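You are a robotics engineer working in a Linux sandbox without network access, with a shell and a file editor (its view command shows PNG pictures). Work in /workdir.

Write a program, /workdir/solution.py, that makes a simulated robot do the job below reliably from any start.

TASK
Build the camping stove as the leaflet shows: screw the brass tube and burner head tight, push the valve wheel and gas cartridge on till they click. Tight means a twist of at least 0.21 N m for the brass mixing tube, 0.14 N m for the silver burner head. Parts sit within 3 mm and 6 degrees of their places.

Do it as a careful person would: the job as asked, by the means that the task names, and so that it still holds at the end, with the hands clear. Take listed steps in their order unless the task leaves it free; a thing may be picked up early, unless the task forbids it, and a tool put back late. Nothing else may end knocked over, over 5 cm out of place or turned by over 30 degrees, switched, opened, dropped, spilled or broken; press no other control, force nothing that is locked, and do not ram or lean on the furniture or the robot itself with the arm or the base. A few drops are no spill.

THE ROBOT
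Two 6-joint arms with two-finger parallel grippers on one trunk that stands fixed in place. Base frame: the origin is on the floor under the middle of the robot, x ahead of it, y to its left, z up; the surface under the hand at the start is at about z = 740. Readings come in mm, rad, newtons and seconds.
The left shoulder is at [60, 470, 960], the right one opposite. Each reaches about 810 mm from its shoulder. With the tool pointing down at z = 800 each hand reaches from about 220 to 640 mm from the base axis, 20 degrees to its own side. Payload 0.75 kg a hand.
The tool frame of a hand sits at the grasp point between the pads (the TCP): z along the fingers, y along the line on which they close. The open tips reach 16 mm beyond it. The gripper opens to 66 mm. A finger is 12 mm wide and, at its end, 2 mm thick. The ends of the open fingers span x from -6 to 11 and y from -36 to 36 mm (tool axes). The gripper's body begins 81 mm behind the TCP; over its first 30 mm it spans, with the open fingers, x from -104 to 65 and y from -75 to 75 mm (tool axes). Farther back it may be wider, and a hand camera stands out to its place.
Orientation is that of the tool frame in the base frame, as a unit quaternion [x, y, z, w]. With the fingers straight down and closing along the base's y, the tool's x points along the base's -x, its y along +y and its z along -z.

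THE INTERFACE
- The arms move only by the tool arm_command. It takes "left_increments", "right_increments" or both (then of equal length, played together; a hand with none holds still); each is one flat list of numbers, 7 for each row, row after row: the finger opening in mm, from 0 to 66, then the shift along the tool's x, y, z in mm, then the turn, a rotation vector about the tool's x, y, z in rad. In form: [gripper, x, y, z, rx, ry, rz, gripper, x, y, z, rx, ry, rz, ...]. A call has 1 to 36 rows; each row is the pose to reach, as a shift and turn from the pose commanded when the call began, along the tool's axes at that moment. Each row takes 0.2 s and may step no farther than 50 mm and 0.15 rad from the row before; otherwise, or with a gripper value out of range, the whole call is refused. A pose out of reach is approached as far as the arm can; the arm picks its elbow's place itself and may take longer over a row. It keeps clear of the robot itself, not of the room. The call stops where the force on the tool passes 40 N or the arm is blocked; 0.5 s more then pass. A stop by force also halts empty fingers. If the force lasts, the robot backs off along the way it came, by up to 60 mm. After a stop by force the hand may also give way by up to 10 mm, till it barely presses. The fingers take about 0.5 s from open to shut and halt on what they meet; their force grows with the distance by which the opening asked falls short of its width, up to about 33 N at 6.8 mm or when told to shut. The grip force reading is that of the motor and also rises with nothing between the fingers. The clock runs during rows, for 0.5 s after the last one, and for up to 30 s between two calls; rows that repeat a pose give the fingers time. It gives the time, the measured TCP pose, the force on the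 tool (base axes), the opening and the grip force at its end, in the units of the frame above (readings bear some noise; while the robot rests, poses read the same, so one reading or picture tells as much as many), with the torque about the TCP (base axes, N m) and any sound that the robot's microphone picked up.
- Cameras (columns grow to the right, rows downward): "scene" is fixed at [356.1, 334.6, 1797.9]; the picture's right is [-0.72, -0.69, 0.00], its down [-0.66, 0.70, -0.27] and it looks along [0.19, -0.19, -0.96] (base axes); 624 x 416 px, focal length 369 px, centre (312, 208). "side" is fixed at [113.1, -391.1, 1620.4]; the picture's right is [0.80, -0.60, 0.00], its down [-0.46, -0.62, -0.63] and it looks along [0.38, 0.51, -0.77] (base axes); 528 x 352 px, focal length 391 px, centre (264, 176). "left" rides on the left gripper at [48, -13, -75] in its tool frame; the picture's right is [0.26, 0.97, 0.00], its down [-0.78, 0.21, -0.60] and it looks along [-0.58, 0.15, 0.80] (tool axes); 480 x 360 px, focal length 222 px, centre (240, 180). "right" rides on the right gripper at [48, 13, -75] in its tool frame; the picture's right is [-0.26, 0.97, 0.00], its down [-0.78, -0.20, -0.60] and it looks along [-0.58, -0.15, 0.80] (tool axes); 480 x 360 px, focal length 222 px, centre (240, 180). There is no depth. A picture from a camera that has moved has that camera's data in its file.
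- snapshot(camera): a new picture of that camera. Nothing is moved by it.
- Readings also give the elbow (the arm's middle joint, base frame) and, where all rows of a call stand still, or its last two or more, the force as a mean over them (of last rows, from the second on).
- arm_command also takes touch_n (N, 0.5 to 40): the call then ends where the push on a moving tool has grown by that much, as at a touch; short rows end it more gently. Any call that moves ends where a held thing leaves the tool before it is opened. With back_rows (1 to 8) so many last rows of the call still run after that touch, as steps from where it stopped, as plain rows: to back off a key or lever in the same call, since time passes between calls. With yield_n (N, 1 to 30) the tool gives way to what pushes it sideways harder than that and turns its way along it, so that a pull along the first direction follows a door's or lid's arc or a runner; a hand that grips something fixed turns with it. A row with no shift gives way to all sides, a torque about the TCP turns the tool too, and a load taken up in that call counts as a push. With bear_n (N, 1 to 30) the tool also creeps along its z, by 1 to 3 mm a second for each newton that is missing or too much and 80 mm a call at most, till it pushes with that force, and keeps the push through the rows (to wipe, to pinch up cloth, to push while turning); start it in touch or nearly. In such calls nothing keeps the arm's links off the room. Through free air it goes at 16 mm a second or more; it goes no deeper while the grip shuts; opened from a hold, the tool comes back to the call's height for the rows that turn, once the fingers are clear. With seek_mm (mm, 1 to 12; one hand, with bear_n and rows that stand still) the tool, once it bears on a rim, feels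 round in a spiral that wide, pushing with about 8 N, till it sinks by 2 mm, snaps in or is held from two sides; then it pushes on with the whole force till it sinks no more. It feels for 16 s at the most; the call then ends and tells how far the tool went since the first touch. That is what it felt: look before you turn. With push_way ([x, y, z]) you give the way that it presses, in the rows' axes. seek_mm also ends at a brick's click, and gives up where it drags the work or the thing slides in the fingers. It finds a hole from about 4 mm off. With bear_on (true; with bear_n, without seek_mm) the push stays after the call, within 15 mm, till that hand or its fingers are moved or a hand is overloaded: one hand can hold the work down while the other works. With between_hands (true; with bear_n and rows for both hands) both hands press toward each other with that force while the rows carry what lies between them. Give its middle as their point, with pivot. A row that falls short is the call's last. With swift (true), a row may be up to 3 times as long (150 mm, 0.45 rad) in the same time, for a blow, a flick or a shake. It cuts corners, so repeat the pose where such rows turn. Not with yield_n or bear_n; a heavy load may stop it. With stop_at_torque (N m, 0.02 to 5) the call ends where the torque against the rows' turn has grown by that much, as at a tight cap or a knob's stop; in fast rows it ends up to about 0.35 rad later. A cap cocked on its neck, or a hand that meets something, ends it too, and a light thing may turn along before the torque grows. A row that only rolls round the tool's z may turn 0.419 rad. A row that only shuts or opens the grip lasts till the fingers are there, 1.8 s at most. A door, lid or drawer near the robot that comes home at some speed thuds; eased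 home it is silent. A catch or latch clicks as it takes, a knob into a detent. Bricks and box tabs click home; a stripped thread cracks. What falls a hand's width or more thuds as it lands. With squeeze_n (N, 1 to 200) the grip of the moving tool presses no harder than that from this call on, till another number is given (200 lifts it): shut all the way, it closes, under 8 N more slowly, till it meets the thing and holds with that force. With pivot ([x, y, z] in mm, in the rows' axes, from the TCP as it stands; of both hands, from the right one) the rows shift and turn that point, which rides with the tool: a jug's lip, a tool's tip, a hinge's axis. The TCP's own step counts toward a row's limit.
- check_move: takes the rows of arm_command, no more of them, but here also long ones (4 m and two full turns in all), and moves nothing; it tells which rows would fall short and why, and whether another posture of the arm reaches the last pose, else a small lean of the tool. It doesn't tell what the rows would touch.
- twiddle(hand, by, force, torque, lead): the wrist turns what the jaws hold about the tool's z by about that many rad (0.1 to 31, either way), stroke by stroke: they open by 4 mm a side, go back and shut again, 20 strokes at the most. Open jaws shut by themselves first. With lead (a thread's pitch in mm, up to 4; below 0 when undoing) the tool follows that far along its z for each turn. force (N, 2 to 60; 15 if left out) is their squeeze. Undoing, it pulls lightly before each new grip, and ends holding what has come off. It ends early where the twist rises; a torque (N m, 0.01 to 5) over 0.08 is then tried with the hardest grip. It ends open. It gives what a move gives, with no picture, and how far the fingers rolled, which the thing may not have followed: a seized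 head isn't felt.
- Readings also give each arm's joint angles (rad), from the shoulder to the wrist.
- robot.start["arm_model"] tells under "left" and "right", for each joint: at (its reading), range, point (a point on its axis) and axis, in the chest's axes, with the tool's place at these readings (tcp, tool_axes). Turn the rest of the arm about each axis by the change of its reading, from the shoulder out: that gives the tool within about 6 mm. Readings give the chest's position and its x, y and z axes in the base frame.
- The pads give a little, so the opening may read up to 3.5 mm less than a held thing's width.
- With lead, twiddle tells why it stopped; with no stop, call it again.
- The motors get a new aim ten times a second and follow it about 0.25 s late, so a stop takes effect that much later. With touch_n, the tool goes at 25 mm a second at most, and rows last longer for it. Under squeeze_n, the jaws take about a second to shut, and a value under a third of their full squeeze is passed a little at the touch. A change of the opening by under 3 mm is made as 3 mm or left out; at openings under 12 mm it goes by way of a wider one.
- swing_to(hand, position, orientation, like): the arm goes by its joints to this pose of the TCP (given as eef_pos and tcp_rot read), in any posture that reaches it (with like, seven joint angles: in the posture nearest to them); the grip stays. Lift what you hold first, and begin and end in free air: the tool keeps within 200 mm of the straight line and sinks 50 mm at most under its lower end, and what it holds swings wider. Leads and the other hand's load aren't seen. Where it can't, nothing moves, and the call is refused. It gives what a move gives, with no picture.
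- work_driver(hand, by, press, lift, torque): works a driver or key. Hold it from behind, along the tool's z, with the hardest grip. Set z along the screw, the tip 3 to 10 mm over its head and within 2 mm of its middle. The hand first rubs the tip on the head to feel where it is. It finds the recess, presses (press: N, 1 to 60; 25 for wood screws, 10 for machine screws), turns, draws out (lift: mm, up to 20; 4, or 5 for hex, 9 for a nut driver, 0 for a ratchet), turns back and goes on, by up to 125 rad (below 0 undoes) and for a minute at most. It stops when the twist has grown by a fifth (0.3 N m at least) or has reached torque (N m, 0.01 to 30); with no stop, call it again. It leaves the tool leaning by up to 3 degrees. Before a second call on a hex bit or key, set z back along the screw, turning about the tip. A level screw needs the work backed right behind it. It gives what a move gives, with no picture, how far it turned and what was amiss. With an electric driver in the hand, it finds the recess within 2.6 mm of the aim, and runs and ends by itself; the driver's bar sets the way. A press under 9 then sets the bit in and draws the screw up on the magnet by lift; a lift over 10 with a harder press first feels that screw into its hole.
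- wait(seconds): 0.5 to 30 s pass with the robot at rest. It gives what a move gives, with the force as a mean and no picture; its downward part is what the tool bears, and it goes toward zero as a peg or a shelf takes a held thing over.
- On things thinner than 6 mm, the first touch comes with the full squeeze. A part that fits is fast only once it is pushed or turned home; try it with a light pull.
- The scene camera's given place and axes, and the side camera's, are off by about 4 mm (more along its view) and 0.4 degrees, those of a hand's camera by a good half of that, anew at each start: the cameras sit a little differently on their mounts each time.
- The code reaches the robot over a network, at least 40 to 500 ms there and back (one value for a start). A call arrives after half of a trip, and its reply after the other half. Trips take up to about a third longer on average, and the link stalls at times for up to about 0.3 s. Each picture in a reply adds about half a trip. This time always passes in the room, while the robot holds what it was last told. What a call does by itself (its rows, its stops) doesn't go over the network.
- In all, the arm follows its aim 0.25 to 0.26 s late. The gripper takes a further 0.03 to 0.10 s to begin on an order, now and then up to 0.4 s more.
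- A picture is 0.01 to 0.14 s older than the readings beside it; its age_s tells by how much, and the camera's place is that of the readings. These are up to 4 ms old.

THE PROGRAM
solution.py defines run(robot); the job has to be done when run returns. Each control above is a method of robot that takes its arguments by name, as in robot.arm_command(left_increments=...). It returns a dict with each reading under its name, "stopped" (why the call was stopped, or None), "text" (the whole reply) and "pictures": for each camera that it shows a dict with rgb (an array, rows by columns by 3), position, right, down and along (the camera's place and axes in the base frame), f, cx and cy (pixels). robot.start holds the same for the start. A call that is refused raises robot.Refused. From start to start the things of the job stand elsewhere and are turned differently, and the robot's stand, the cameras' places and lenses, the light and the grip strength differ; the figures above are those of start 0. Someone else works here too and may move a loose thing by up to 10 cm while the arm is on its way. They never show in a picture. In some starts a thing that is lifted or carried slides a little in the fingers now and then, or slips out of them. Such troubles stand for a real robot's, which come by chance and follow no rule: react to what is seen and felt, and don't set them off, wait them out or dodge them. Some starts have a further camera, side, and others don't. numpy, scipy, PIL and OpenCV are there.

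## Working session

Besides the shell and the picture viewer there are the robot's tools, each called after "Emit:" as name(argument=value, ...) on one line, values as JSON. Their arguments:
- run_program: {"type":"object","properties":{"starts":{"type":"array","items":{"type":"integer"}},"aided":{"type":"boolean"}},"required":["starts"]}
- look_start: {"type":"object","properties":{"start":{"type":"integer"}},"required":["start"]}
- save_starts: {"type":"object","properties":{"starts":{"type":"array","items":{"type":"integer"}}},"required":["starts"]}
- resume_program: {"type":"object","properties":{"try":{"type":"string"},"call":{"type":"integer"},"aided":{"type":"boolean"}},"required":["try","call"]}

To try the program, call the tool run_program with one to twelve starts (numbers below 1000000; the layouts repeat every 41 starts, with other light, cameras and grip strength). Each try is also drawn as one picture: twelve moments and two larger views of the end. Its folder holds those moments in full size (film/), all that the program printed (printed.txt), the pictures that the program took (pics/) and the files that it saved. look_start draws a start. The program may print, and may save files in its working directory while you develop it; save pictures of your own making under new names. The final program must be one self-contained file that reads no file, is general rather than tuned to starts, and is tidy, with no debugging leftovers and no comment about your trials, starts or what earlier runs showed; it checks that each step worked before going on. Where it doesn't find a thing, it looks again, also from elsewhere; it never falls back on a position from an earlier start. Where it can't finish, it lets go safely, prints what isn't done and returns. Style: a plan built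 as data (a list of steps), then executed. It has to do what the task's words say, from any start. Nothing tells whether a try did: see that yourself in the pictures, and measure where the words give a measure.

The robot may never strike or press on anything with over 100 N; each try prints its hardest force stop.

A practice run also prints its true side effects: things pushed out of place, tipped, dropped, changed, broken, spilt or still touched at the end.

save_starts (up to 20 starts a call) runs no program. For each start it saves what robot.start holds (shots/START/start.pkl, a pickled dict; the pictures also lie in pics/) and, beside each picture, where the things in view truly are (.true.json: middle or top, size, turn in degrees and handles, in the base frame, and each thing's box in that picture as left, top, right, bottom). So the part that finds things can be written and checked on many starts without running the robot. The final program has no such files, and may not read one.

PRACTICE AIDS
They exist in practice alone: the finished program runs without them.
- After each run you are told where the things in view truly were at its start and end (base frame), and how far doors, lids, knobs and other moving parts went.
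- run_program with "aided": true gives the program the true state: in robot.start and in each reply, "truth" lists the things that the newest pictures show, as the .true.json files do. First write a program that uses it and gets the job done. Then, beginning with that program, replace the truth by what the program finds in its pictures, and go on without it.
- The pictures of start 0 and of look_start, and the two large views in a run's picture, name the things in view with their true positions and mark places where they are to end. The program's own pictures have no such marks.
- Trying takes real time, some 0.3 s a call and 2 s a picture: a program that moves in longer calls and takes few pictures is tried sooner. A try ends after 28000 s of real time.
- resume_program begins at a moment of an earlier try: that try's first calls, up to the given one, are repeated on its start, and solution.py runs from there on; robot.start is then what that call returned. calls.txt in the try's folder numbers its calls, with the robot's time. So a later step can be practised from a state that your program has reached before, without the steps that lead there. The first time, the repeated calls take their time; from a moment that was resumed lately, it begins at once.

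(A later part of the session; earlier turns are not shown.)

```bash
cd /workdir; cat src/g_grasp.py src/h_find.py
```

```text
# ---------------------------------------------------------------- choosing hands and grasps
LIFT = np.array([0, 0, 22.0])
PADS = np.array([3.0, 0, 13])
LYING = spread(1.0, 1.0, 0.2, 0.2, 0.2, 1.0)
RACKED = carried(spread(0.5, 0.3, 0.2, 4, 0.5, 1.0), shift(z=-4))


def pinch(tip, tilt, heading=0.0):
    """The tool's pose with the middle of the finger ends at tip, leaning about its closing line."""
    return pose(tip) @ turn(EZ, heading) @ turn(EY, tilt) @ DOWN @ shift(-3, 0, -16)


class Sort:
    """A sort of part: its width in the fingers, the opening and the room (mm) to take it with, its grasps as
    (tool pose in the part, cost), how many of its turns look alike, and the poses in which it may lie about.
    """

    def __init__(self, width, opening, room, grasps, turns, rests=(np.eye(4),), doubt=LYING):
        self.width, self.opening, self.room, self.rests, self.doubt = width, opening, room, rests, doubt
        self.flat = width < 6
        self.grasps = sorted(grasps, key=lambda grasp: grasp[1])
        self.turns = [turn(EZ, 2 * np.pi * k / turns) for k in range(turns)]


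def swivels(T, angles):
    return [turn(EZ, angle * DEG) @ T for angle in angles]


def round_grasps(middle, least, headings=(0.0,)):
    """Grasps across an upright round part: the pads at height middle, the ends above least."""
    grasps = []
    for tilt in np.arange(-50, 51, 10) * DEG:
        height = max(middle - 8 * np.cos(tilt), least + 6 * abs(np.sin(tilt)))
        for heading in headings:
            tip = rot(EZ * heading) @ [-5 * np.sin(tilt), 0, height]
            grasps.append((pinch(tip, tilt, heading), 6 * tilt ** 2))
    return grasps


def plate_grasps(points, tilts):
    """Grasps of a plate by its faces, with the pads at these (x, z, cost)."""
    return [(pinch((x - 6 * np.sin(tilt), 0, z - 6 * np.cos(tilt)), tilt), cost + 1.5 * tilt ** 2)
            for x, z, cost in points for tilt in np.array(tilts) * DEG]


def blind(grasp):
    """Whether the fingers hide a plate's foot from the hand's camera in this grasp."""
    foot = put(inv(grasp), [(-8, 0, 0), (8, 0, 0)]) - [48, 0, -75]
    return (np.abs(foot[:, 0] / foot[:, 2] + 0.17) > 0.22).all()


def cartridge_grasps():
    """Grasps across the cartridge; the tool lies at right angles to it or leans along it."""
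    return [(shift(z=z) @ turn(EY, np.pi / 2 + tilt) @ shift(z=-beyond) @ pinch((0, 0, 0), 0),
             ((z - 100) / 25) ** 2 + 2 * tilt ** 2 + (14 - beyond) / 4)
            for z in (100, 120, 140) for tilt in np.arange(-45, 46, 15) * DEG for beyond in (14, 9, 5, 3)]


def pot_arm_grasps():
    grasps = plate_grasps([(0, 48, 0), (0, 61, 0.5), (0, 32, 1.5)], range(-80, 81, 10))
    return grasps + [(turn(EZ, np.pi) @ G, cost) for G, cost in grasps]


def petal_grasps():
    points = [(0, 38, 0), (0, 48, 0.5), (15, 41, 1), (-15, 41, 1), (12, 28, 1.5), (-12, 28, 1.5)]
    return plate_grasps(points, range(-90, 91, 10))


SORTS = {
    DISH: Sort(54.1, 66, 3, round_grasps(9, 5.6, (0.0, np.pi)), 3, swivels(np.eye(4), range(0, 120, 5))),
    TUBE: Sort(19.6, 40, 4, round_grasps(16, 6.5), 24),
    HEAD: Sort(42.2, 60, 1.5, round_grasps(6, 2.4), 24),
    WHEEL: Sort(25, 42, 2.5, round_grasps(11, 3.5), 24),
    POT_ARM: Sort(3, 22, 6, pot_arm_grasps(), 1, doubt=RACKED),
    PETAL: Sort(2, 20, 6, petal_grasps(), 2, doubt=RACKED),
    CARTRIDGE: Sort(65, 66, 4, cartridge_grasps(), 36, swivels(shift(0, 92, 32.5) @ turn(EX, np.pi / 2), range(0, 360, 5)),
                    spread(1, 1, 2, 0.5, 0.5, 0.01)),
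}


def way_out(thing):
    """The shift that takes a part clear of what it stands on or in."""
    return LIFT[2] * thing.T[:3, 2] if SORTS[thing.shape].flat and thing.T[2, 2] > 0.8 else LIFT


class Way:
    """How a hand holds a part at some place: which of its like turns, the grasp and the posture."""

    def __init__(self, arm, place, turn, grasp, cost, q):
        self.arm, self.turn, self.grasp, self.cost, self.q = arm, turn, grasp, cost, q
        self.T = place @ turn


def cheapest(plans):
    """The best of some plans (cost, way, way)."""
    return min(plans, key=lambda plan: plan[0], default=(np.inf, None, None))


class Planner:
    """Finds the hands, grasps and postures in which a part can be taken, passed on and set down."""

    def __init__(self, bench):
        self.bench = bench

    def strain(self, arm, q):
        """The cost of a posture: it grows toward the ends of the arm's reach and of its joints."""
        if q is None:
            return np.inf
        stretch = arm.chain.stretch(arm.chain.tool(q))
        room = np.minimum(q - arm.chain.low, arm.chain.high - q)[[1, 3, 4, 5]].min()
        return (max(0, stretch - 575) / 15) ** 2 + (max(0, 0.5 - room) / 0.3) ** 2 \
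            + (max(0, 0.5 - abs(q[4])) / 0.3) ** 2 + 0.03 * q[5] ** 2 + 0.2 * q[3] ** 2

    def way(self, arm, thing, place, turns, grasp, out, back=45):
        """The easiest way to hold a part at a place, in one of these turns, or None.

        out is the shift (board axes) that takes the part clear; the open hand leaves backward.
        """
        sort, bench = SORTS[thing.shape], self.bench
        ignore = thing, bench.other(arm)
        postures = [(S, arm.solve(place @ S @ grasp)) for S in turns]
        ways = [Way(arm, place, S, grasp, self.strain(arm, q), q) for S, q in postures if q is not None]
        best = None
        for way in sorted(ways, key=lambda way: way.cost):
            if best and way.cost >= best.cost:
                break
            tool = way.T @ grasp
            stops = [(tool @ shift(z=-far), sort.opening) for far in range(0, back + 1, 15)]
            stops += [(pose(out * share) @ tool, sort.width) for share in (1, 0.5) if out.any()]
            room = sort.room
            for T, opening in stops:
                q = arm.solve(T, way.q)
                inside = q is not None and np.abs(q - way.q).max() < 0.7
                room = bench.clearance(arm, q, opening, ignore=ignore, limit=room) if inside else 0
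                if room < 1:
                    break
            else:
                way.cost += 4 * (1 - room / sort.room) ** 2
                best = way if not best or way.cost < best.cost else best
        return best

    def options(self, thing, place, out, grasps=None):
        """The easiest way to hold a part at a place, for each of the grasps, or for each that a hand can have."""
        sort, ways = SORTS[thing.shape], {}
        grasps = grasps or {(arm, k): grasp for arm in self.bench.arms for k, grasp in enumerate(sort.grasps)}
        for key, (grasp, cost) in grasps.items():
            way = self.way(key[0], thing, place, sort.turns, grasp, out)
            if way:
                way.cost += cost / 2
                ways[key] = way
        return ways

    def present(self, thing):
        """The grasp in which a part is held now, if it is."""
        return {(thing.holder, None): (inv(thing.rest), 0)} if thing.holder else None

    def takes(self, thing):
        """The ways to take a part where it is."""
        if thing.holder:
            return {(thing.holder, None): Way(thing.holder, thing.T, np.eye(4), inv(thing.rest), 0, thing.holder.q)}
        return self.options(thing, thing.T, way_out(thing))

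    def direct(self, takes, sets):
        """The best plan to take and set down with the same hand and grasp."""
        return cheapest((takes[key].cost + sets[key].cost, takes[key], sets[key]) for key in takes if key in sets)

    def free_spots(self, thing):
        """Free spots of the board for a part to stand on, those first that are near both shoulders."""
        arms, given = self.bench.arms, []
        others = [other for other in self.bench.things.values() if other is not thing and other.shape not in (TABLE, BOARD)]
        spots = [shift(x, y) for x in range(-135, 136, 10) for y in range(-450, 120, 10)]
        for T in sorted(spots, key=lambda T: max(arm.distance(T[:3, 3]) for arm in arms)):
            if all(np.linalg.norm(T - S) > 25 for S in given) \
                    and apart(thing.shape, T @ shift(z=1), RACKS, np.eye(4), 10) >= 10 \
                    and all(apart(thing.shape, T, other.shape, other.T, 12) >= 12 for other in others):
                given.append(T)
                yield T @ turn(EZ, len(given) * 25 * DEG)

    def halt(self, thing, takes, sets):
        """The best plan to stand a part on the board on its way: (cost, way to take it, way to stand it)."""
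        plans = []
        for T in self.free_spots(thing):
            there = self.options(thing, T, LIFT)
            held = self.options(thing, T, LIFT, self.present(thing)) if thing.holder else there
            cost, take, set_down = self.direct(takes, held)
            plans.append((cost + self.direct(there, sets)[0], take, set_down))
            if len(plans) >= (5 if cheapest(plans)[0] < 8 else 15):
                break
        return cheapest(plans)

    def meeting(self, thing, takes, sets):
        """The best plan to pass a part on in the air: (cost, way to take it, the two hands' ways there)."""
        sort, plans = SORTS[thing.shape], []
        pairs = sorted(((a, b) for a in takes.values() for b in sets.values() if a.arm is not b.arm),
                       key=lambda pair: pair[0].cost + pair[1].cost)
        stages = [(0, 0, sort.width, sort.width)] + [(one, two, *openings) for far in (0, 20) for one, two, openings in (
            (0, far, (sort.width, sort.opening)), (far, 0, (sort.opening, sort.width)))]
        roomy = ((a, b, S) for a, b in pairs for S in sort.turns
                 if np.linalg.norm(put(a.grasp, PADS) - put(S @ b.grasp, PADS)) > 17
                 and all(apart(hand_shape(round(first), 30), a.grasp @ shift(z=-one),
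                               hand_shape(round(second)), S @ b.grasp @ shift(z=-two), 6) >= 6
                         for one, two, first, second in stages))
        for a, b, S in itertools.islice(roomy, 10):
            for heading, tilt in itertools.product(range(0, 360, 20), range(-60, 61, 20)):
                T = inv(a.arm.board) @ shift(370, 0, 950) @ turn(EZ, heading * DEG) @ turn(EY, tilt * DEG)
                ways = [Way(way.arm, T, U, way.grasp, 0, way.arm.solve(T @ U @ way.grasp))
                        for way, U in ((a, np.eye(4)), (b, S))]
                cost = a.cost + b.cost
                for way in ways:
                    along = (way.T @ way.grasp)[:3, 2]
                    cost += self.strain(way.arm, way.q) + 3 * max(0, along[2] + 0.4)
                    cost += 3 * max(0, along[1] * np.sign(way.arm.chain.shoulder[1]) + 0.3)
                plans.append((cost, a, ways))
        return cheapest(plans)

    def stroke(self, thing):
        """The best plan to turn a round part: (cost, way at the start of a stroke, angle of the stroke)."""
        sort, plans = SORTS[thing.shape], []
        place, step = pose(thing.T[:3, 3]), 2 * np.pi / len(sort.turns)
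        for arm, (grasp, cost) in itertools.product(self.bench.arms, sort.grasps):
            if cheapest(plans)[0] < cost + 2:
                continue
            ways = [self.way(arm, thing, place, [S], grasp, np.zeros(3), back=15) for S in sort.turns]
            for first, way in enumerate(ways):
                run = [way]
                while way and len(run) < 12:
                    after = ways[first - len(run)]
                    if not after or np.abs(after.q - run[-1].q).max() > 0.6:
                        break
                    run.append(after)
                    angle = step * (len(run) - 1)
                    plans.append((cost + 6 / angle + max(way.cost for way in run), run[0], angle))
        return cheapest(plans)


# ---------------------------------------------------------------- finding things
STOVE = Shape(2.5).add(BOARD).add(BODY)
TONES = np.array([[1 / 3, 2, 0], [1 / 3, -2, -2], [1 / 3, 0, 2]], np.float32)  # brightness, redness, blueness

# How a part shows from afar: the radius of its core and of a ring of bare board round it, its
# height, and by how much the core's tones differ from the ring's, on a log scale.
LOOKS = {
    DISH: (50, 76, 8, (-1.0, 0.25, 0.24)),
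    TUBE: (10, 23, 10, (-0.45, 0.6, -1.2)),
    HEAD: (15, 28, 10, (0.3, 0.23, 0.14)),
    WHEEL: (9, 20, 12, (-0.5, 0.21, 0.19)),
    CARTRIDGE: (26, 70, 50, (0.05, -0.5, 0.85)),
    PETAL: (16, 42, 2, (-0.1, 0.6, -1.0)),
    POT_ARM: (6, 24, 2, (0.3, 0.2, 0.14)),
}


def lattice(x, y, z, step):
    """Points that fill the given spans of x and y, at one height."""
    return np.mgrid[x[0]:x[1] + step / 2:step, y[0]:y[1] + step / 2:step, z:z + 1][..., 0].transpose(1, 2, 0).astype(float)


def scan(picture, camera, shape, turns, spots):
    """Tries a shape on each spot in each turn; gives the best pose of each turn, the best of all first."""
    back, spots, found = inv(camera), spots.reshape(-1, 3), []
    for S in turns:
        fit = Fit(picture, shape, back @ pose(spots.mean(0)) @ S, np.eye(6))
        points, tangents = (values[::1 + fit.count // 400] for values in fit.visible())
        if len(points):
            pixels = picture.project(put(back, put(S, points) + spots[:, None]))
            score = picture.evidence(pixels.transpose(1, 2, 0), fit.linear(points, tangents)[1], 1.5).mean(0)
            found.append((score.max(), pose(spots[score.argmax()]) @ S))
    return [T for _, T in sorted(found, key=lambda pair: -pair[0])]


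class Finder:
    """Finds the board and the loose parts: roughly with the fixed cameras, exactly with a hand's."""

    def __init__(self, bench):
        self.bench, self.robot = bench, bench.robot
        self.fixed = [name for name in ("scene", "side") if name in self.robot.start["pictures"]]
        self.cameras = {}

    def arms(self, picture):
        """The arms, roughly, in the axes of a picture's camera."""
        shape, cube = Shape(), 50 * np.array(list(itertools.product((-1, 1), repeat=3)))
        for arm in self.bench.arms:
            frames = [inv(picture.given) @ F for F in arm.chain.frames(arm.q)]
            shape.add(hand_shape(66, 10), frames[6])
            for a, b in ((0, 2), (2, 4)):
                shape.block(frames[a][:3, 3] + cube, frames[b][:3, 3] + cube)
        return shape

    def fit_board(self, picture, T, doubt):
        """The camera's pose in the board's frame, from a guess of the board's pose in the camera; or None."""
        fit = Fit(picture, STOVE, T, doubt, [(self.arms(picture), np.eye(4), 5)]).search().refine()
        TRACE("board", None, fit)
        return inv(fit.T) if fit.support > 0.42 and fit.count > 150 else None

    def find_board(self):
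        """Looks for the board with one camera after another."""
        turns = [turn(EZ, yaw * DEG) for yaw in range(-20, 21, 2)]
        for name in self.fixed * 2 + ["left", "right"]:
            picture = self.bench.picture(name) if name in self.fixed else Picture(self.robot.start["pictures"][name])
            T = scan(picture, picture.given, STOVE, turns, lattice((300, 700), (-200, 400), 755, 8))[0]
            camera = self.fit_board(picture, inv(picture.given) @ T, spread(6, 6, 6, 0.5, 0.5, 1.2))
            if camera is not None:
                return self.bench.shift_board(picture.given @ inv(camera))
        raise Trouble("the board with the stove isn't to be seen")

    def overview(self, name, slid=3.0):
        """A fixed camera's picture and its pose in the board's frame; the board may have slid by some mm."""
        picture = self.bench.picture(name)
        if name in self.cameras:
            T, doubt = inv(self.cameras[name]), spread(slid, slid, 0.3, 0.03, 0.03, 0.15 * slid)
        else:
            T, doubt = inv(picture.given) @ self.bench.left.board, spread(9, 9, 8, 0.6, 0.6, 0.8)
        camera = self.fit_board(picture, T, doubt)
        self.cameras[name] = inv(T) if camera is None else camera
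        return picture, self.cameras[name]

    def blobs(self, picture, camera, thing):
        """The spots on and round the board that look like a part, each as (score, point)."""
        core, outer, height, tones = LOOKS[thing.shape]
        grid = lattice((-260, 260), (-620, 480), height, 2)
        pixels = picture.project(put(inv(camera), grid))
        image = np.log(picture.sample(pixels) + 8) @ TONES
        disc = cv2.getStructuringElement(cv2.MORPH_ELLIPSE, (core // 2 * 2 + 1,) * 2).astype(np.float32)
        middle, soft = cv2.filter2D(image, -1, disc / disc.sum()), cv2.GaussianBlur(image, (0, 0), 1)
        slack = np.array([0.25, 0.05, 0.05]) + 0.25 * np.abs(tones)
        score = np.mean([np.exp(-0.5 * (((middle - np.roll(soft, step, (0, 1)) - tones) / slack) ** 2).sum(2))
                         for step in np.rint(ring(outer / 2, 16)[:, :2]).astype(int)], 0)
        score = cv2.GaussianBlur(score * ((pixels > 0) & (pixels < picture.size)).all(2), (0, 0), 1 + core / 8)
        peaks = (score == cv2.dilate(score, np.ones((15, 15), np.uint8))) & (score > 0.12)
        points = grid[peaks]
        hidden = self.arms(picture).hides(np.zeros(3), put(inv(camera), points), 5)
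        for other in self.bench.things.values():
            if other is not thing and not other.lost and other.shape is not TABLE and other.bearer is None:
                back = inv(other.T)
                shape = RACKS if other.shape is BOARD else other.shape
                hidden |= shape.hides(put(back, camera[:3, 3]), put(back, points), 3)
        return list(zip(score[peaks][~hidden], points[~hidden] * [1, 1, 0]))

    def spots(self, thing, views):
        """Where a part seems to lie by some pictures, the likeliest spot first."""
        blobs, spots = [blob for view in views for blob in self.blobs(*view, thing)], []
        votes = [(sum(score for score, other in blobs if np.linalg.norm(other - point) < 15) + own, point)
                 for own, point in blobs]
        for _, point in sorted(votes, key=lambda vote: -vote[0]):
            if all(np.linalg.norm(point - other) > 20 for other in spots):
                spots.append(point)
        NOTE("spots", thing.name, *[np.r_[p[:2], v] for v, p in sorted(votes, key=lambda vote: -vote[0])[:4]])
        return spots

    def survey(self):
        """Sees with the fixed cameras where the loose round parts lie; gives the views."""
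        for arm in self.bench.arms:
            self.bench.park(arm)
        views = [self.overview(name) for name in self.fixed]
        for thing in self.bench.things.values():
            if thing.shape in (DISH, TUBE, HEAD, WHEEL) and thing.bearer is None:
                for spot in self.spots(thing, views)[:1]:
                    thing.lay(None, spread(4, 4, 0.3, 0.2, 0.2, 1), pose(spot))
        return views

    def close_look(self, point, distance):
        """Looks down at a point with the nearer hand's camera; gives the arm and the picture."""
        bench = self.bench
        for arm in sorted(bench.arms, key=lambda arm: arm.distance(point)):
            for tilt, heading in itertools.product((-0.4, -0.2, 0, 0.2, 0.4, 0.7), (0, 0.5, -0.5)):
                q = bench.viewpoint(arm, point, arm.bearing(point) + heading, tilt, distance, row=120)
                if q is not None and arm.chain.easy(q):
                    bench.park(bench.other(arm))
                    arm.opening = 66.0
                    bench.travel(arm, q)
                    return arm, bench.look(arm)
        return None, None

    def inspect(self, thing, spot):
        """Looks from close by whether a part lies about at a spot, and notes its pose if it does."""
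        bench, sort, size = self.bench, SORTS[thing.shape], thing.shape.ball[1]
        thing.lay(None, thing.cov, pose(spot) @ sort.rests[0])
        arm, picture = self.close_look(spot, 150 + 1.2 * size)
        if arm is None:
            return False
        reach = 14 + 0.55 * size
        spots = spot + lattice((-reach, reach), (-reach, reach), 0, 2 + size // 40)
        fits = [bench.fit(arm, picture, thing, T, carried(spread(1.5, 1.5, 0.3, 0.2, 0.2, 3), pose(R=T[:3, :3])))
                for T in scan(picture, arm.camera(), thing.shape, sort.rests, spots)[:4]]
        for fit in fits:
            TRACE(thing.name, arm, fit)
        fit = max(fits, key=lambda fit: fit.support * (fit.count > 30), default=None)
        if fit is None or fit.support < 0.42:
            return False
        thing.lay(None, fit.cov, arm.camera() @ fit.T)
        return True

    def guesses(self, thing):
        """Spots at which to look for a part: by the fixed cameras, then by the hands' cameras."""
        last = None if thing.T[2, 3] < -100 else put(thing.T, thing.shape.ball[0]) * [1, 1, 0]
        yield from self.spots(thing, self.survey())[:2]
        if last is not None:
            yield last
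        for y in (-150, -400, 100, 300):
            arm, picture = self.close_look(np.array([0.0, y, 0]), 330)
            if arm:
                yield from self.spots(thing, [(picture, arm.camera())])[:2]

    def locate(self, thing):
        """Finds a loose part."""
        for spot in self.guesses(thing):
            if self.inspect(thing, spot):
                return
        thing.lay(None, FIRM, shift(z=-500))
        thing.lost = True
        raise Trouble(f"the {thing.name} isn't to be found")
```

```bash
cd /workdir; cat src/i_skill.py
```

```text
# ---------------------------------------------------------------- taking and carrying
class Carrier:
    """Takes parts, passes them on and sets them down."""

    def __init__(self, robot):
        self.robot, self.bench = robot, Bench(robot)
        self.things, self.planner, self.finder = self.bench.things, Planner(self.bench), Finder(self.bench)

    def hover(self, arm, T, near=None):
        q = arm.solve(T, near)
        if q is None:
            raise Trouble(f"the {arm.side} hand can't reach that far")
        self.bench.travel(arm, q)

    def pick(self, thing, way):
        """Takes a part in the planned way: from where it stands, or from the other hand."""
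        arm, bench, sort, giver = way.arm, self.bench, SORTS[thing.shape], thing.holder
        if giver is arm:
            return
        thing.relabel(way.turn)
        if not giver:
            bench.park(bench.other(arm))
        arm.opening = sort.opening
        self.hover(arm, thing.T @ way.grasp @ shift(z=-45), way.q)
        for back in (12, 0) if sort.flat else (20, 8, 0):
            picture = bench.look(arm)
            # A plate shows only its edge from here; the fingers will set it straight.
            if not sort.flat and not bench.measure(arm, picture, thing, sort.doubt, least=0.35):
                thing.lose()
                raise Trouble(f"the {thing.name} isn't where it was")
            arm.glide(thing.T @ way.grasp @ shift(z=-back), pace=0.5)
        arm.settle(thing.T @ way.grasp)
        arm.grip(0)
        NOTE("pick", arm.side, thing.name, "gap", arm.gap, "off", gap(thing.T @ way.grasp, arm.tool()) * [1, 1, 1, 57, 57, 57])
        arm.least_gap = max(0.25, sort.width - 4.5)
        if not arm.least_gap < arm.gap < sort.width + 2:
            if not giver:
                thing.lose()
            raise Trouble(f"the fingers shut to {arm.gap:.0f} mm on the {thing.name}")
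        out = way_out(thing)
        self.take(arm, thing)
        if giver:
            self.withdraw(giver, sort.opening)
            bench.park(giver)
        else:
            arm.glide(pose(out) @ arm.tool(), pace=0.4, free=False)

    def take(self, arm, thing):
        """Notes that the hand holds a part, which the fingers have centred and set straight."""
        rest = inv(arm.tool()) @ thing.T
        held = put(inv(rest), PADS) * [SORTS[thing.shape].flat, 0, 1]
        at = put(rest, held) * [1, 0, 1]
        rest = pose(R=rot(np.cross(rest[:3, 1] * np.sign(rest[1, 1]), EY))) @ rest
        rest[:3, 3] += at - put(rest, held)
        thing.bearer, thing.rest, arm.held = arm, rest, thing
        thing.cov = self.in_hand(thing, 0.6, 0.8)
        arm.lag_cov[:, 0, 0] += (thing.shape.ball[1] * 1e-4) ** 2  # a big load makes the arm sag

    def in_hand(self, thing, slide, swing):
        """The doubt about a held part that may slide (mm) and swing (degrees) between the pads."""
        return carried(spread(slide, 0.2, slide, 0.3, swing, 0.3), pose(-PADS) @ thing.rest)

    def check_hold(self, arm, picture, slide=1.2):
        """Sees how the held part sits in the fingers: about as it did, or slid."""
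        thing = arm.held
        near, far = (self.bench.fit(arm, picture, thing, cov=thing.cov + self.in_hand(thing, *doubt))
                     for doubt in ((slide, 2.5), (4, 7)))
        TRACE("near", arm, near)
        TRACE("far", arm, far)
        fit = far if far.support > near.support + 0.07 else near
        if fit.support > 0.33:
            thing.rest, thing.cov = thing.rest @ nudge(fit.x), fit.cov

    def withdraw(self, arm, opening):
        """Opens the hand and backs it away."""
        arm.held = None
        arm.relax()
        arm.grip(opening)
        arm.glide(arm.tool() @ shift(z=-45), partly=True, pace=0.5, free=False)

    def let_go(self, thing, bearer, cov, T):
        arm = thing.holder
        thing.lay(bearer, cov, T)
        self.withdraw(arm, SORTS[thing.shape].opening)

    def set_down(self, thing, way):
        """Stands the held part on the board."""
        arm = way.arm
        self.hover(arm, pose(LIFT) @ way.T @ inv(thing.rest), way.q)
        self.check_hold(arm, self.bench.look(arm))
        arm.glide(shift(z=5) @ way.T @ inv(thing.rest), pace=0.5)
        for depth in (3, 6, 9):
            arm.glide(shift(z=-depth) @ way.T @ inv(thing.rest), pace=0.25, free=False)
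            if thing.T[2, 3] - way.T[2, 3] > 2 - depth:
                break
        NOTE("set down", thing.name, gap(way.T, thing.T))
        self.let_go(thing, None, spread(2, 2, 0.2, 0.2, 0.2, 2), pose([*thing.T[:2, 3], way.T[2, 3]], way.T[:3, :3]))

    def pass_on(self, thing, giving, taking):
        """Hands a part from one hand to the other."""
        self.hover(giving.arm, giving.T @ inv(thing.rest), giving.q)
        self.check_hold(giving.arm, self.bench.look(giving.arm))
        self.pick(thing, taking)

    def fetch(self, thing, seat):
        """Gets a part into a hand that can bring it to its seat; gives the way to hold it there."""
        planner, flat = self.planner, SORTS[thing.shape].flat
        if thing.lost or not (flat or thing.holder):
            self.finder.locate(thing)
        sets = planner.options(thing, seat.T, seat.out)
        for way in sets.values():
            way.cost += 2.5 * (flat and blind(way.grasp))
        for patience in (3, np.inf):
            takes = planner.takes(thing)
            held = planner.options(thing, seat.T, seat.out, planner.present(thing)) if thing.holder else sets
            if not takes or not sets:
                break
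            cost, take, way = planner.direct(takes, held)
            if cost > patience + sum(min(way.cost for way in ways.values()) for ways in (takes, sets)):
                relay, first, stop = (planner.meeting if flat else planner.halt)(thing, takes, sets)
                NOTE("relay", relay, "direct", cost)
                if relay + 1 < cost:
                    self.pick(thing, first)
                    if flat:
                        self.pass_on(thing, *stop)
                    else:
                        self.set_down(thing, stop)
                    continue
            if take:
                NOTE("direct", cost, "stretch", way.arm.chain.stretch(way.arm.chain.tool(way.q)), "tilt", np.arccos(-way.grasp[2, 2]) / DEG)
                self.pick(thing, take)
                return way
        raise Trouble(f"no hand can bring the {thing.name} to its place")


# ---------------------------------------------------------------- fitting parts together
NESTED = spread(0.7, 0.7, 0.4, 0.15, 0.15, 0.5)


class Seat:
    """Where a part belongs on its bearer. It meets the rim that high (mm along z), and is inside below that.

    coaxing lists the moves that lead it over the rim: to a depth (with a turn), or with a force.
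    """

    def __init__(self, bearer, rest, rim, inside, coaxing):
        self.bearer, self.rest, self.rim, self.inside, self.coaxing = bearer, rest, rim, inside, coaxing
        self.lift = LIFT * (1 - self.T[2, 2])
        self.out = self.T[:3, 2] * (rim + 8) + self.lift

    @property
    def T(self):
        return self.bearer.T @ self.rest


class Fitter(Carrier):
    """Leads parts into their seats and brings them home."""

    def sight(self, arm, seat):
        """Looks where the stove is; gives the picture."""
        bench = self.bench
        picture = bench.look(arm)
        bench.measure(arm, picture, self.things["body"], NESTED, least=0.4)
        if seat.bearer.shape is DISH:
            bench.measure(arm, picture, seat.bearer, spread(0.2, 0.2, 0.1, 0.1, 0.1, 0.5), least=0.4)
        return picture

    def toward(self, thing, seat, aim, height, angle=0.0, **options):
        """Brings the held part to a spot beside its seat's axis; gives where it is then."""
        thing.holder.glide(seat.T @ shift(*aim, height) @ turn(EZ, angle) @ inv(thing.rest), partly=True, **options)
        NOTE("  toward", aim, height, "->", gap(seat.T, thing.T) * [1, 1, 1, 57, 57, 57], thing.holder.reading("wrist_force"))
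        return gap(seat.T, thing.T)[:3]

    def push(self, thing, seat, force, extra=(0, 0, 0)):
        """Pushes the held part along its seat's axis with a force; gives where it is then."""
        arm, at = thing.holder, gap(seat.T, thing.T)
        q = arm.solve(seat.T @ shift(*at[:2] / 2, at[2] - 1) @ inv(thing.rest), arm.q)
        arm.bear(arm.q if q is None else q, extra - force * seat.T[:3, 2], thing.rest[:3, 3])
        NOTE("  push", force, "->", gap(seat.T, thing.T) * [1, 1, 1, 57, 57, 57], arm.reading("wrist_force"))
        return gap(seat.T, thing.T)[:3]

    def insert(self, thing, way, seat):
        """Leads the held part into its seat. Where it stands on the rim, the next likeliest spot is tried."""
        arm, flat = way.arm, SORTS[thing.shape].flat
        thing.relabel(inv(way.turn))
        spots, play = lattice((-6, 6), (-6, 6), 0, 0.25)[..., :2], np.array([1.7 if flat else 1.2, 1.2])
        odds, (aim, drift) = (1 + ((spots / play) ** 2).sum(2)) ** -2, np.zeros((2, 2))
        self.hover(arm, pose(seat.lift) @ seat.T @ shift(z=seat.rim + 16) @ inv(thing.rest), way.q)
        self.check_hold(arm, self.sight(arm, seat))
        self.toward(thing, seat, aim, seat.rim + 10, pace=0.4)
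        for n in range(10):
            self.toward(thing, seat, aim - drift, seat.rim + 5, pace=0.3)
            self.check_hold(arm, self.sight(arm, seat), 0.4 if n else 1.2)
            arm.settle(seat.T @ shift(*aim - drift, seat.rim + 3), thing.rest, slack=(0.6, 0.45, 1.5))
            NOTE("  try", n, aim, drift, gap(seat.T, thing.T)[:3])
            stops = []
            for kind, amount, angle in seat.coaxing:
                if kind == "depth":
                    stops.append(self.toward(thing, seat, aim - drift, seat.rim - amount, angle, pace=0.2, free=False))
                else:
                    stops.append(self.push(thing, seat, amount))
                if stops[-1][2] < seat.inside:
                    # A plate may have gone down beside its socket.
                    if not flat or abs(stops[-1][1]) < 3.2:
                        return
                    break
            for at in stops:
                odds *= 1 - 0.6 * np.exp(-(((spots - at[:2]) / play) ** 4).sum(2))
            drift = (drift + 0.4 * (stops[0][:2] - aim).clip(-2, 2)).clip(-2, 2)
            aim = spots.reshape(-1, 2)[cv2.GaussianBlur(odds, (0, 0), 3.5).argmax()]
            arm.relax()
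            self.toward(thing, seat, stops[0][:2], seat.rim + 8, pace=0.4, free=False)
        raise Trouble(f"the {thing.name} doesn't go into its seat")

    def lay_in(self, thing, seat):
        """Lets a part down to the floor of its seat, and sees that it sits there."""
        arm = thing.holder
        if arm:
            self.push(thing, seat, 5)
            self.let_go(thing, seat.bearer, SORTS[thing.shape].doubt, seat.T)
            fit = self.seat_fit(arm, self.sight(arm, seat), thing, seat)
            if fit.support > 0.45:
                thing.lay(seat.bearer, fit.cov, arm.camera() @ fit.T)

    def seat_fit(self, arm, picture, thing, seat):
        """Fits a part at its seat; a plate has the play to lean to either side."""
        pivot = shift(z=4)
        doubt = carried(spread(0.6, 0.4, 0.7, 1.5, 4, 1.0), inv(pivot))
        fits = [self.bench.fit(arm, picture, thing, seat.T @ pivot @ turn(EX, lean * DEG) @ inv(pivot), doubt)
                for lean in ((-4.5, 0, 4.5) if SORTS[thing.shape].flat else (0,))]
        fit = max(fits, key=lambda fit: fit.support)
        TRACE(thing.name, arm, fit)
        NOTE("seated", thing.name, gap(seat.T, arm.camera() @ fit.T) * [1, 1, 1, 57, 57, 57], np.sqrt(np.diag(fit.cov)[[2, 4]]) * [1, 57], fit.support)
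        return fit

    def screw_on(self, thing, seat, thread, twist, least):
        """Stands a part on its thread and screws it down, if possible to twist, and at least to least (N m)."""
        if thing.holder:
            self.push(thing, seat, 5)
            self.let_go(thing, seat.bearer, spread(0.3, 0.3, 1, 0.3, 0.3, 0.01), seat.T @ shift(z=thread))
        reached = self.screw(thing, seat, twist)
        NOTE("most", reached)
        if reached < least:
            raise Trouble(f"the {thing.name} has only come to {reached:.2f} N m")
        thing.lay(seat.bearer, FIRM, seat.T)

    def swing(self, arm, axis, tool, start, end, **options):
        """Takes the tool round the z axis of a frame, between two angles from its pose tool."""
        q, path = arm.q, []
        for angle in np.linspace(start, end, int(abs(end - start) / 0.05) + 2)[1:]:
            q = arm.solve(axis @ turn(EZ, angle) @ inv(axis) @ tool, q)
            if q is None:
                break
            path.append(q)
        if path:
            arm.follow(path, **options)

    def twist(self, arm):
        """The twist that the hand puts on an upright part: the torque on its last joint, less the friction."""
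        along = arm.chain.tool(arm.q)[:3, 2]
        torques = [arm.reading("moment") @ along]
        while abs(np.mean(torques)) > 0.15 + 0.025 * len(torques) and len(torques) < 6:
            arm.note(self.robot.wait(seconds=0.5))
            torques.append(arm.reading("moment") @ along)
        return (np.mean(torques) * np.sign(along[2]) - 0.04) / abs(along[2])

    def screw(self, thing, seat, goal):
        """Turns a part that stands on its thread, stroke by stroke, till the twist is goal; gives the most that it was."""
        sort, bench = SORTS[thing.shape], self.bench
        _, way, span = self.planner.stroke(thing)
        if way is None:
            raise Trouble(f"no hand can turn the {thing.name}")
        arm, most, spent = way.arm, 0.0, 0.0
        NOTE("stroke", arm.side, span, "tilt", np.arccos(-way.grasp[2, 2]) / DEG, way.q)
        bench.park(bench.other(arm))
        arm.opening = sort.opening
        self.hover(arm, way.T @ way.grasp @ shift(z=-15), way.q)
        for _ in range(int(45 / span)):
            if not bench.measure(arm, self.sight(arm, seat), thing, spread(0.2, 0.2, 1, 0.3, 0.3, 0.01), least=0.33):
                thing.lose()
                raise Trouble(f"the {thing.name} isn't on its thread")
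            height, axis = gap(seat.T, thing.T)[2], pose(thing.T[:3, 3])
            tool = axis @ way.turn @ way.grasp
            arm.glide(tool, pace=0.4)
            arm.settle(tool)
            arm.grip(0)
            angle = twist = 0.0
            while angle < span and most < goal:
                step = min(1.0 if height > 3 else 0.15 if twist > 0.09 else 0.35, span - angle + 1e-6)
                self.swing(arm, axis, shift(z=-3 if height > 1.5 else -1) @ tool, -angle, -angle - step, pace=0.6, free=False)
                angle, twist = angle + step, self.twist(arm)
                NOTE("   turn", angle, "h", height, "twist", twist, "lag", (arm.aim - arm.q - arm.lag[:, 0])[5] * 1e3, gap(axis @ turn(EZ, -angle) @ inv(axis) @ tool, arm.tool())[:3], arm.reading("wrist_force"))
                spent += step * (twist > 0.12)
                if height < 2.8 or spent > 1.5:
                    most = max(most, twist)
            arm.relax()
            arm.grip(sort.opening)
            if most >= goal or spent > 3:
                break
            self.swing(arm, axis, shift(z=1) @ tool, -angle, 0)
        self.withdraw(arm, sort.opening)
        return most

    def click_on(self, thing, seat):
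        """Leaves the wheel on its stem and pushes on its top with shut fingers till it snaps home.

        The stove gives way till its gas socket rests on the board, and is eased back afterward.
        """
        if thing.holder:
            self.toward(thing, seat, (0, 0), -1, pace=0.2, free=False)
            self.let_go(thing, seat.bearer, FIRM, seat.T)
        if self.bench.snapped():
            return
        way = min(self.planner.options(thing, thing.T, 0 * LIFT).values(), key=lambda way: way.cost, default=None)
        if way is None:
            raise Trouble(f"no hand can push the {thing.name}")
        arm, R, hinge = way.arm, (way.T @ way.grasp)[:3, :3], seat.bearer.T @ shift(0, -50, 4)
        tip = np.array([3.2 - np.clip(30 * R[2, 0], -5.7, 5.7), 0, 17])

        def touching(lean, depth):
            top = put(hinge @ turn(EX, lean * DEG) @ inv(hinge) @ thing.T, (0, 0, 16.85 - depth))
            return pose(top - R @ tip, R)

        self.bench.park(self.bench.other(arm))
        arm.opening = SORTS[thing.shape].opening
        self.hover(arm, touching(0, -25), way.q)
        if not self.bench.measure(arm, self.sight(arm, seat), thing, spread(0.5, 0.5, 1.5, 0.5, 0.5, 0.01), least=0.3):
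            thing.lose()
            raise Trouble(f"the {thing.name} isn't on its stem")
        arm.grip(0)
        arm.glide(touching(0, -5), pace=0.4)
        arm.settle(touching(0, -5))
        with suppress(Stopped):
            for lean in (0, 3, 6, 9):
                arm.glide(touching(lean, 2), pace=0.2, free=False)
            q = arm.q
            for force in range(12, 40, 3):
                if not self.bench.snapped():
                    arm.bear(q, rot(EX * 5 * DEG) @ -EZ * force, tip)
                    NOTE("  thumb", force, gap(arm.tool(q), arm.tool())[:3], arm.reading("wrist_force"))
        arm.relax()
        for lean, depth in ((6, -1), (3, -1), (0, -1), (0, -30)):
            arm.glide(touching(lean, depth), pace=0.2 if depth > -5 else 0.5, free=False)
        if not self.bench.snapped():
            raise Trouble(f"the {thing.name} doesn't click")
        thing.lay(seat.bearer, FIRM, seat.T)

    def plug_in(self, thing, seat):
        """Pushes the held cartridge till it snaps home, bearing down a little lest the stove tip."""
        if thing.holder:
            with suppress(Stopped):
                for force in range(8, 39, 2):
                    if not self.bench.snapped():
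                        self.push(thing, seat, force, -EZ * (2 + force / 6))
            if not self.bench.snapped():
                raise Trouble(f"the {thing.name} doesn't click")
            self.let_go(thing, seat.bearer, FIRM, seat.T)
```

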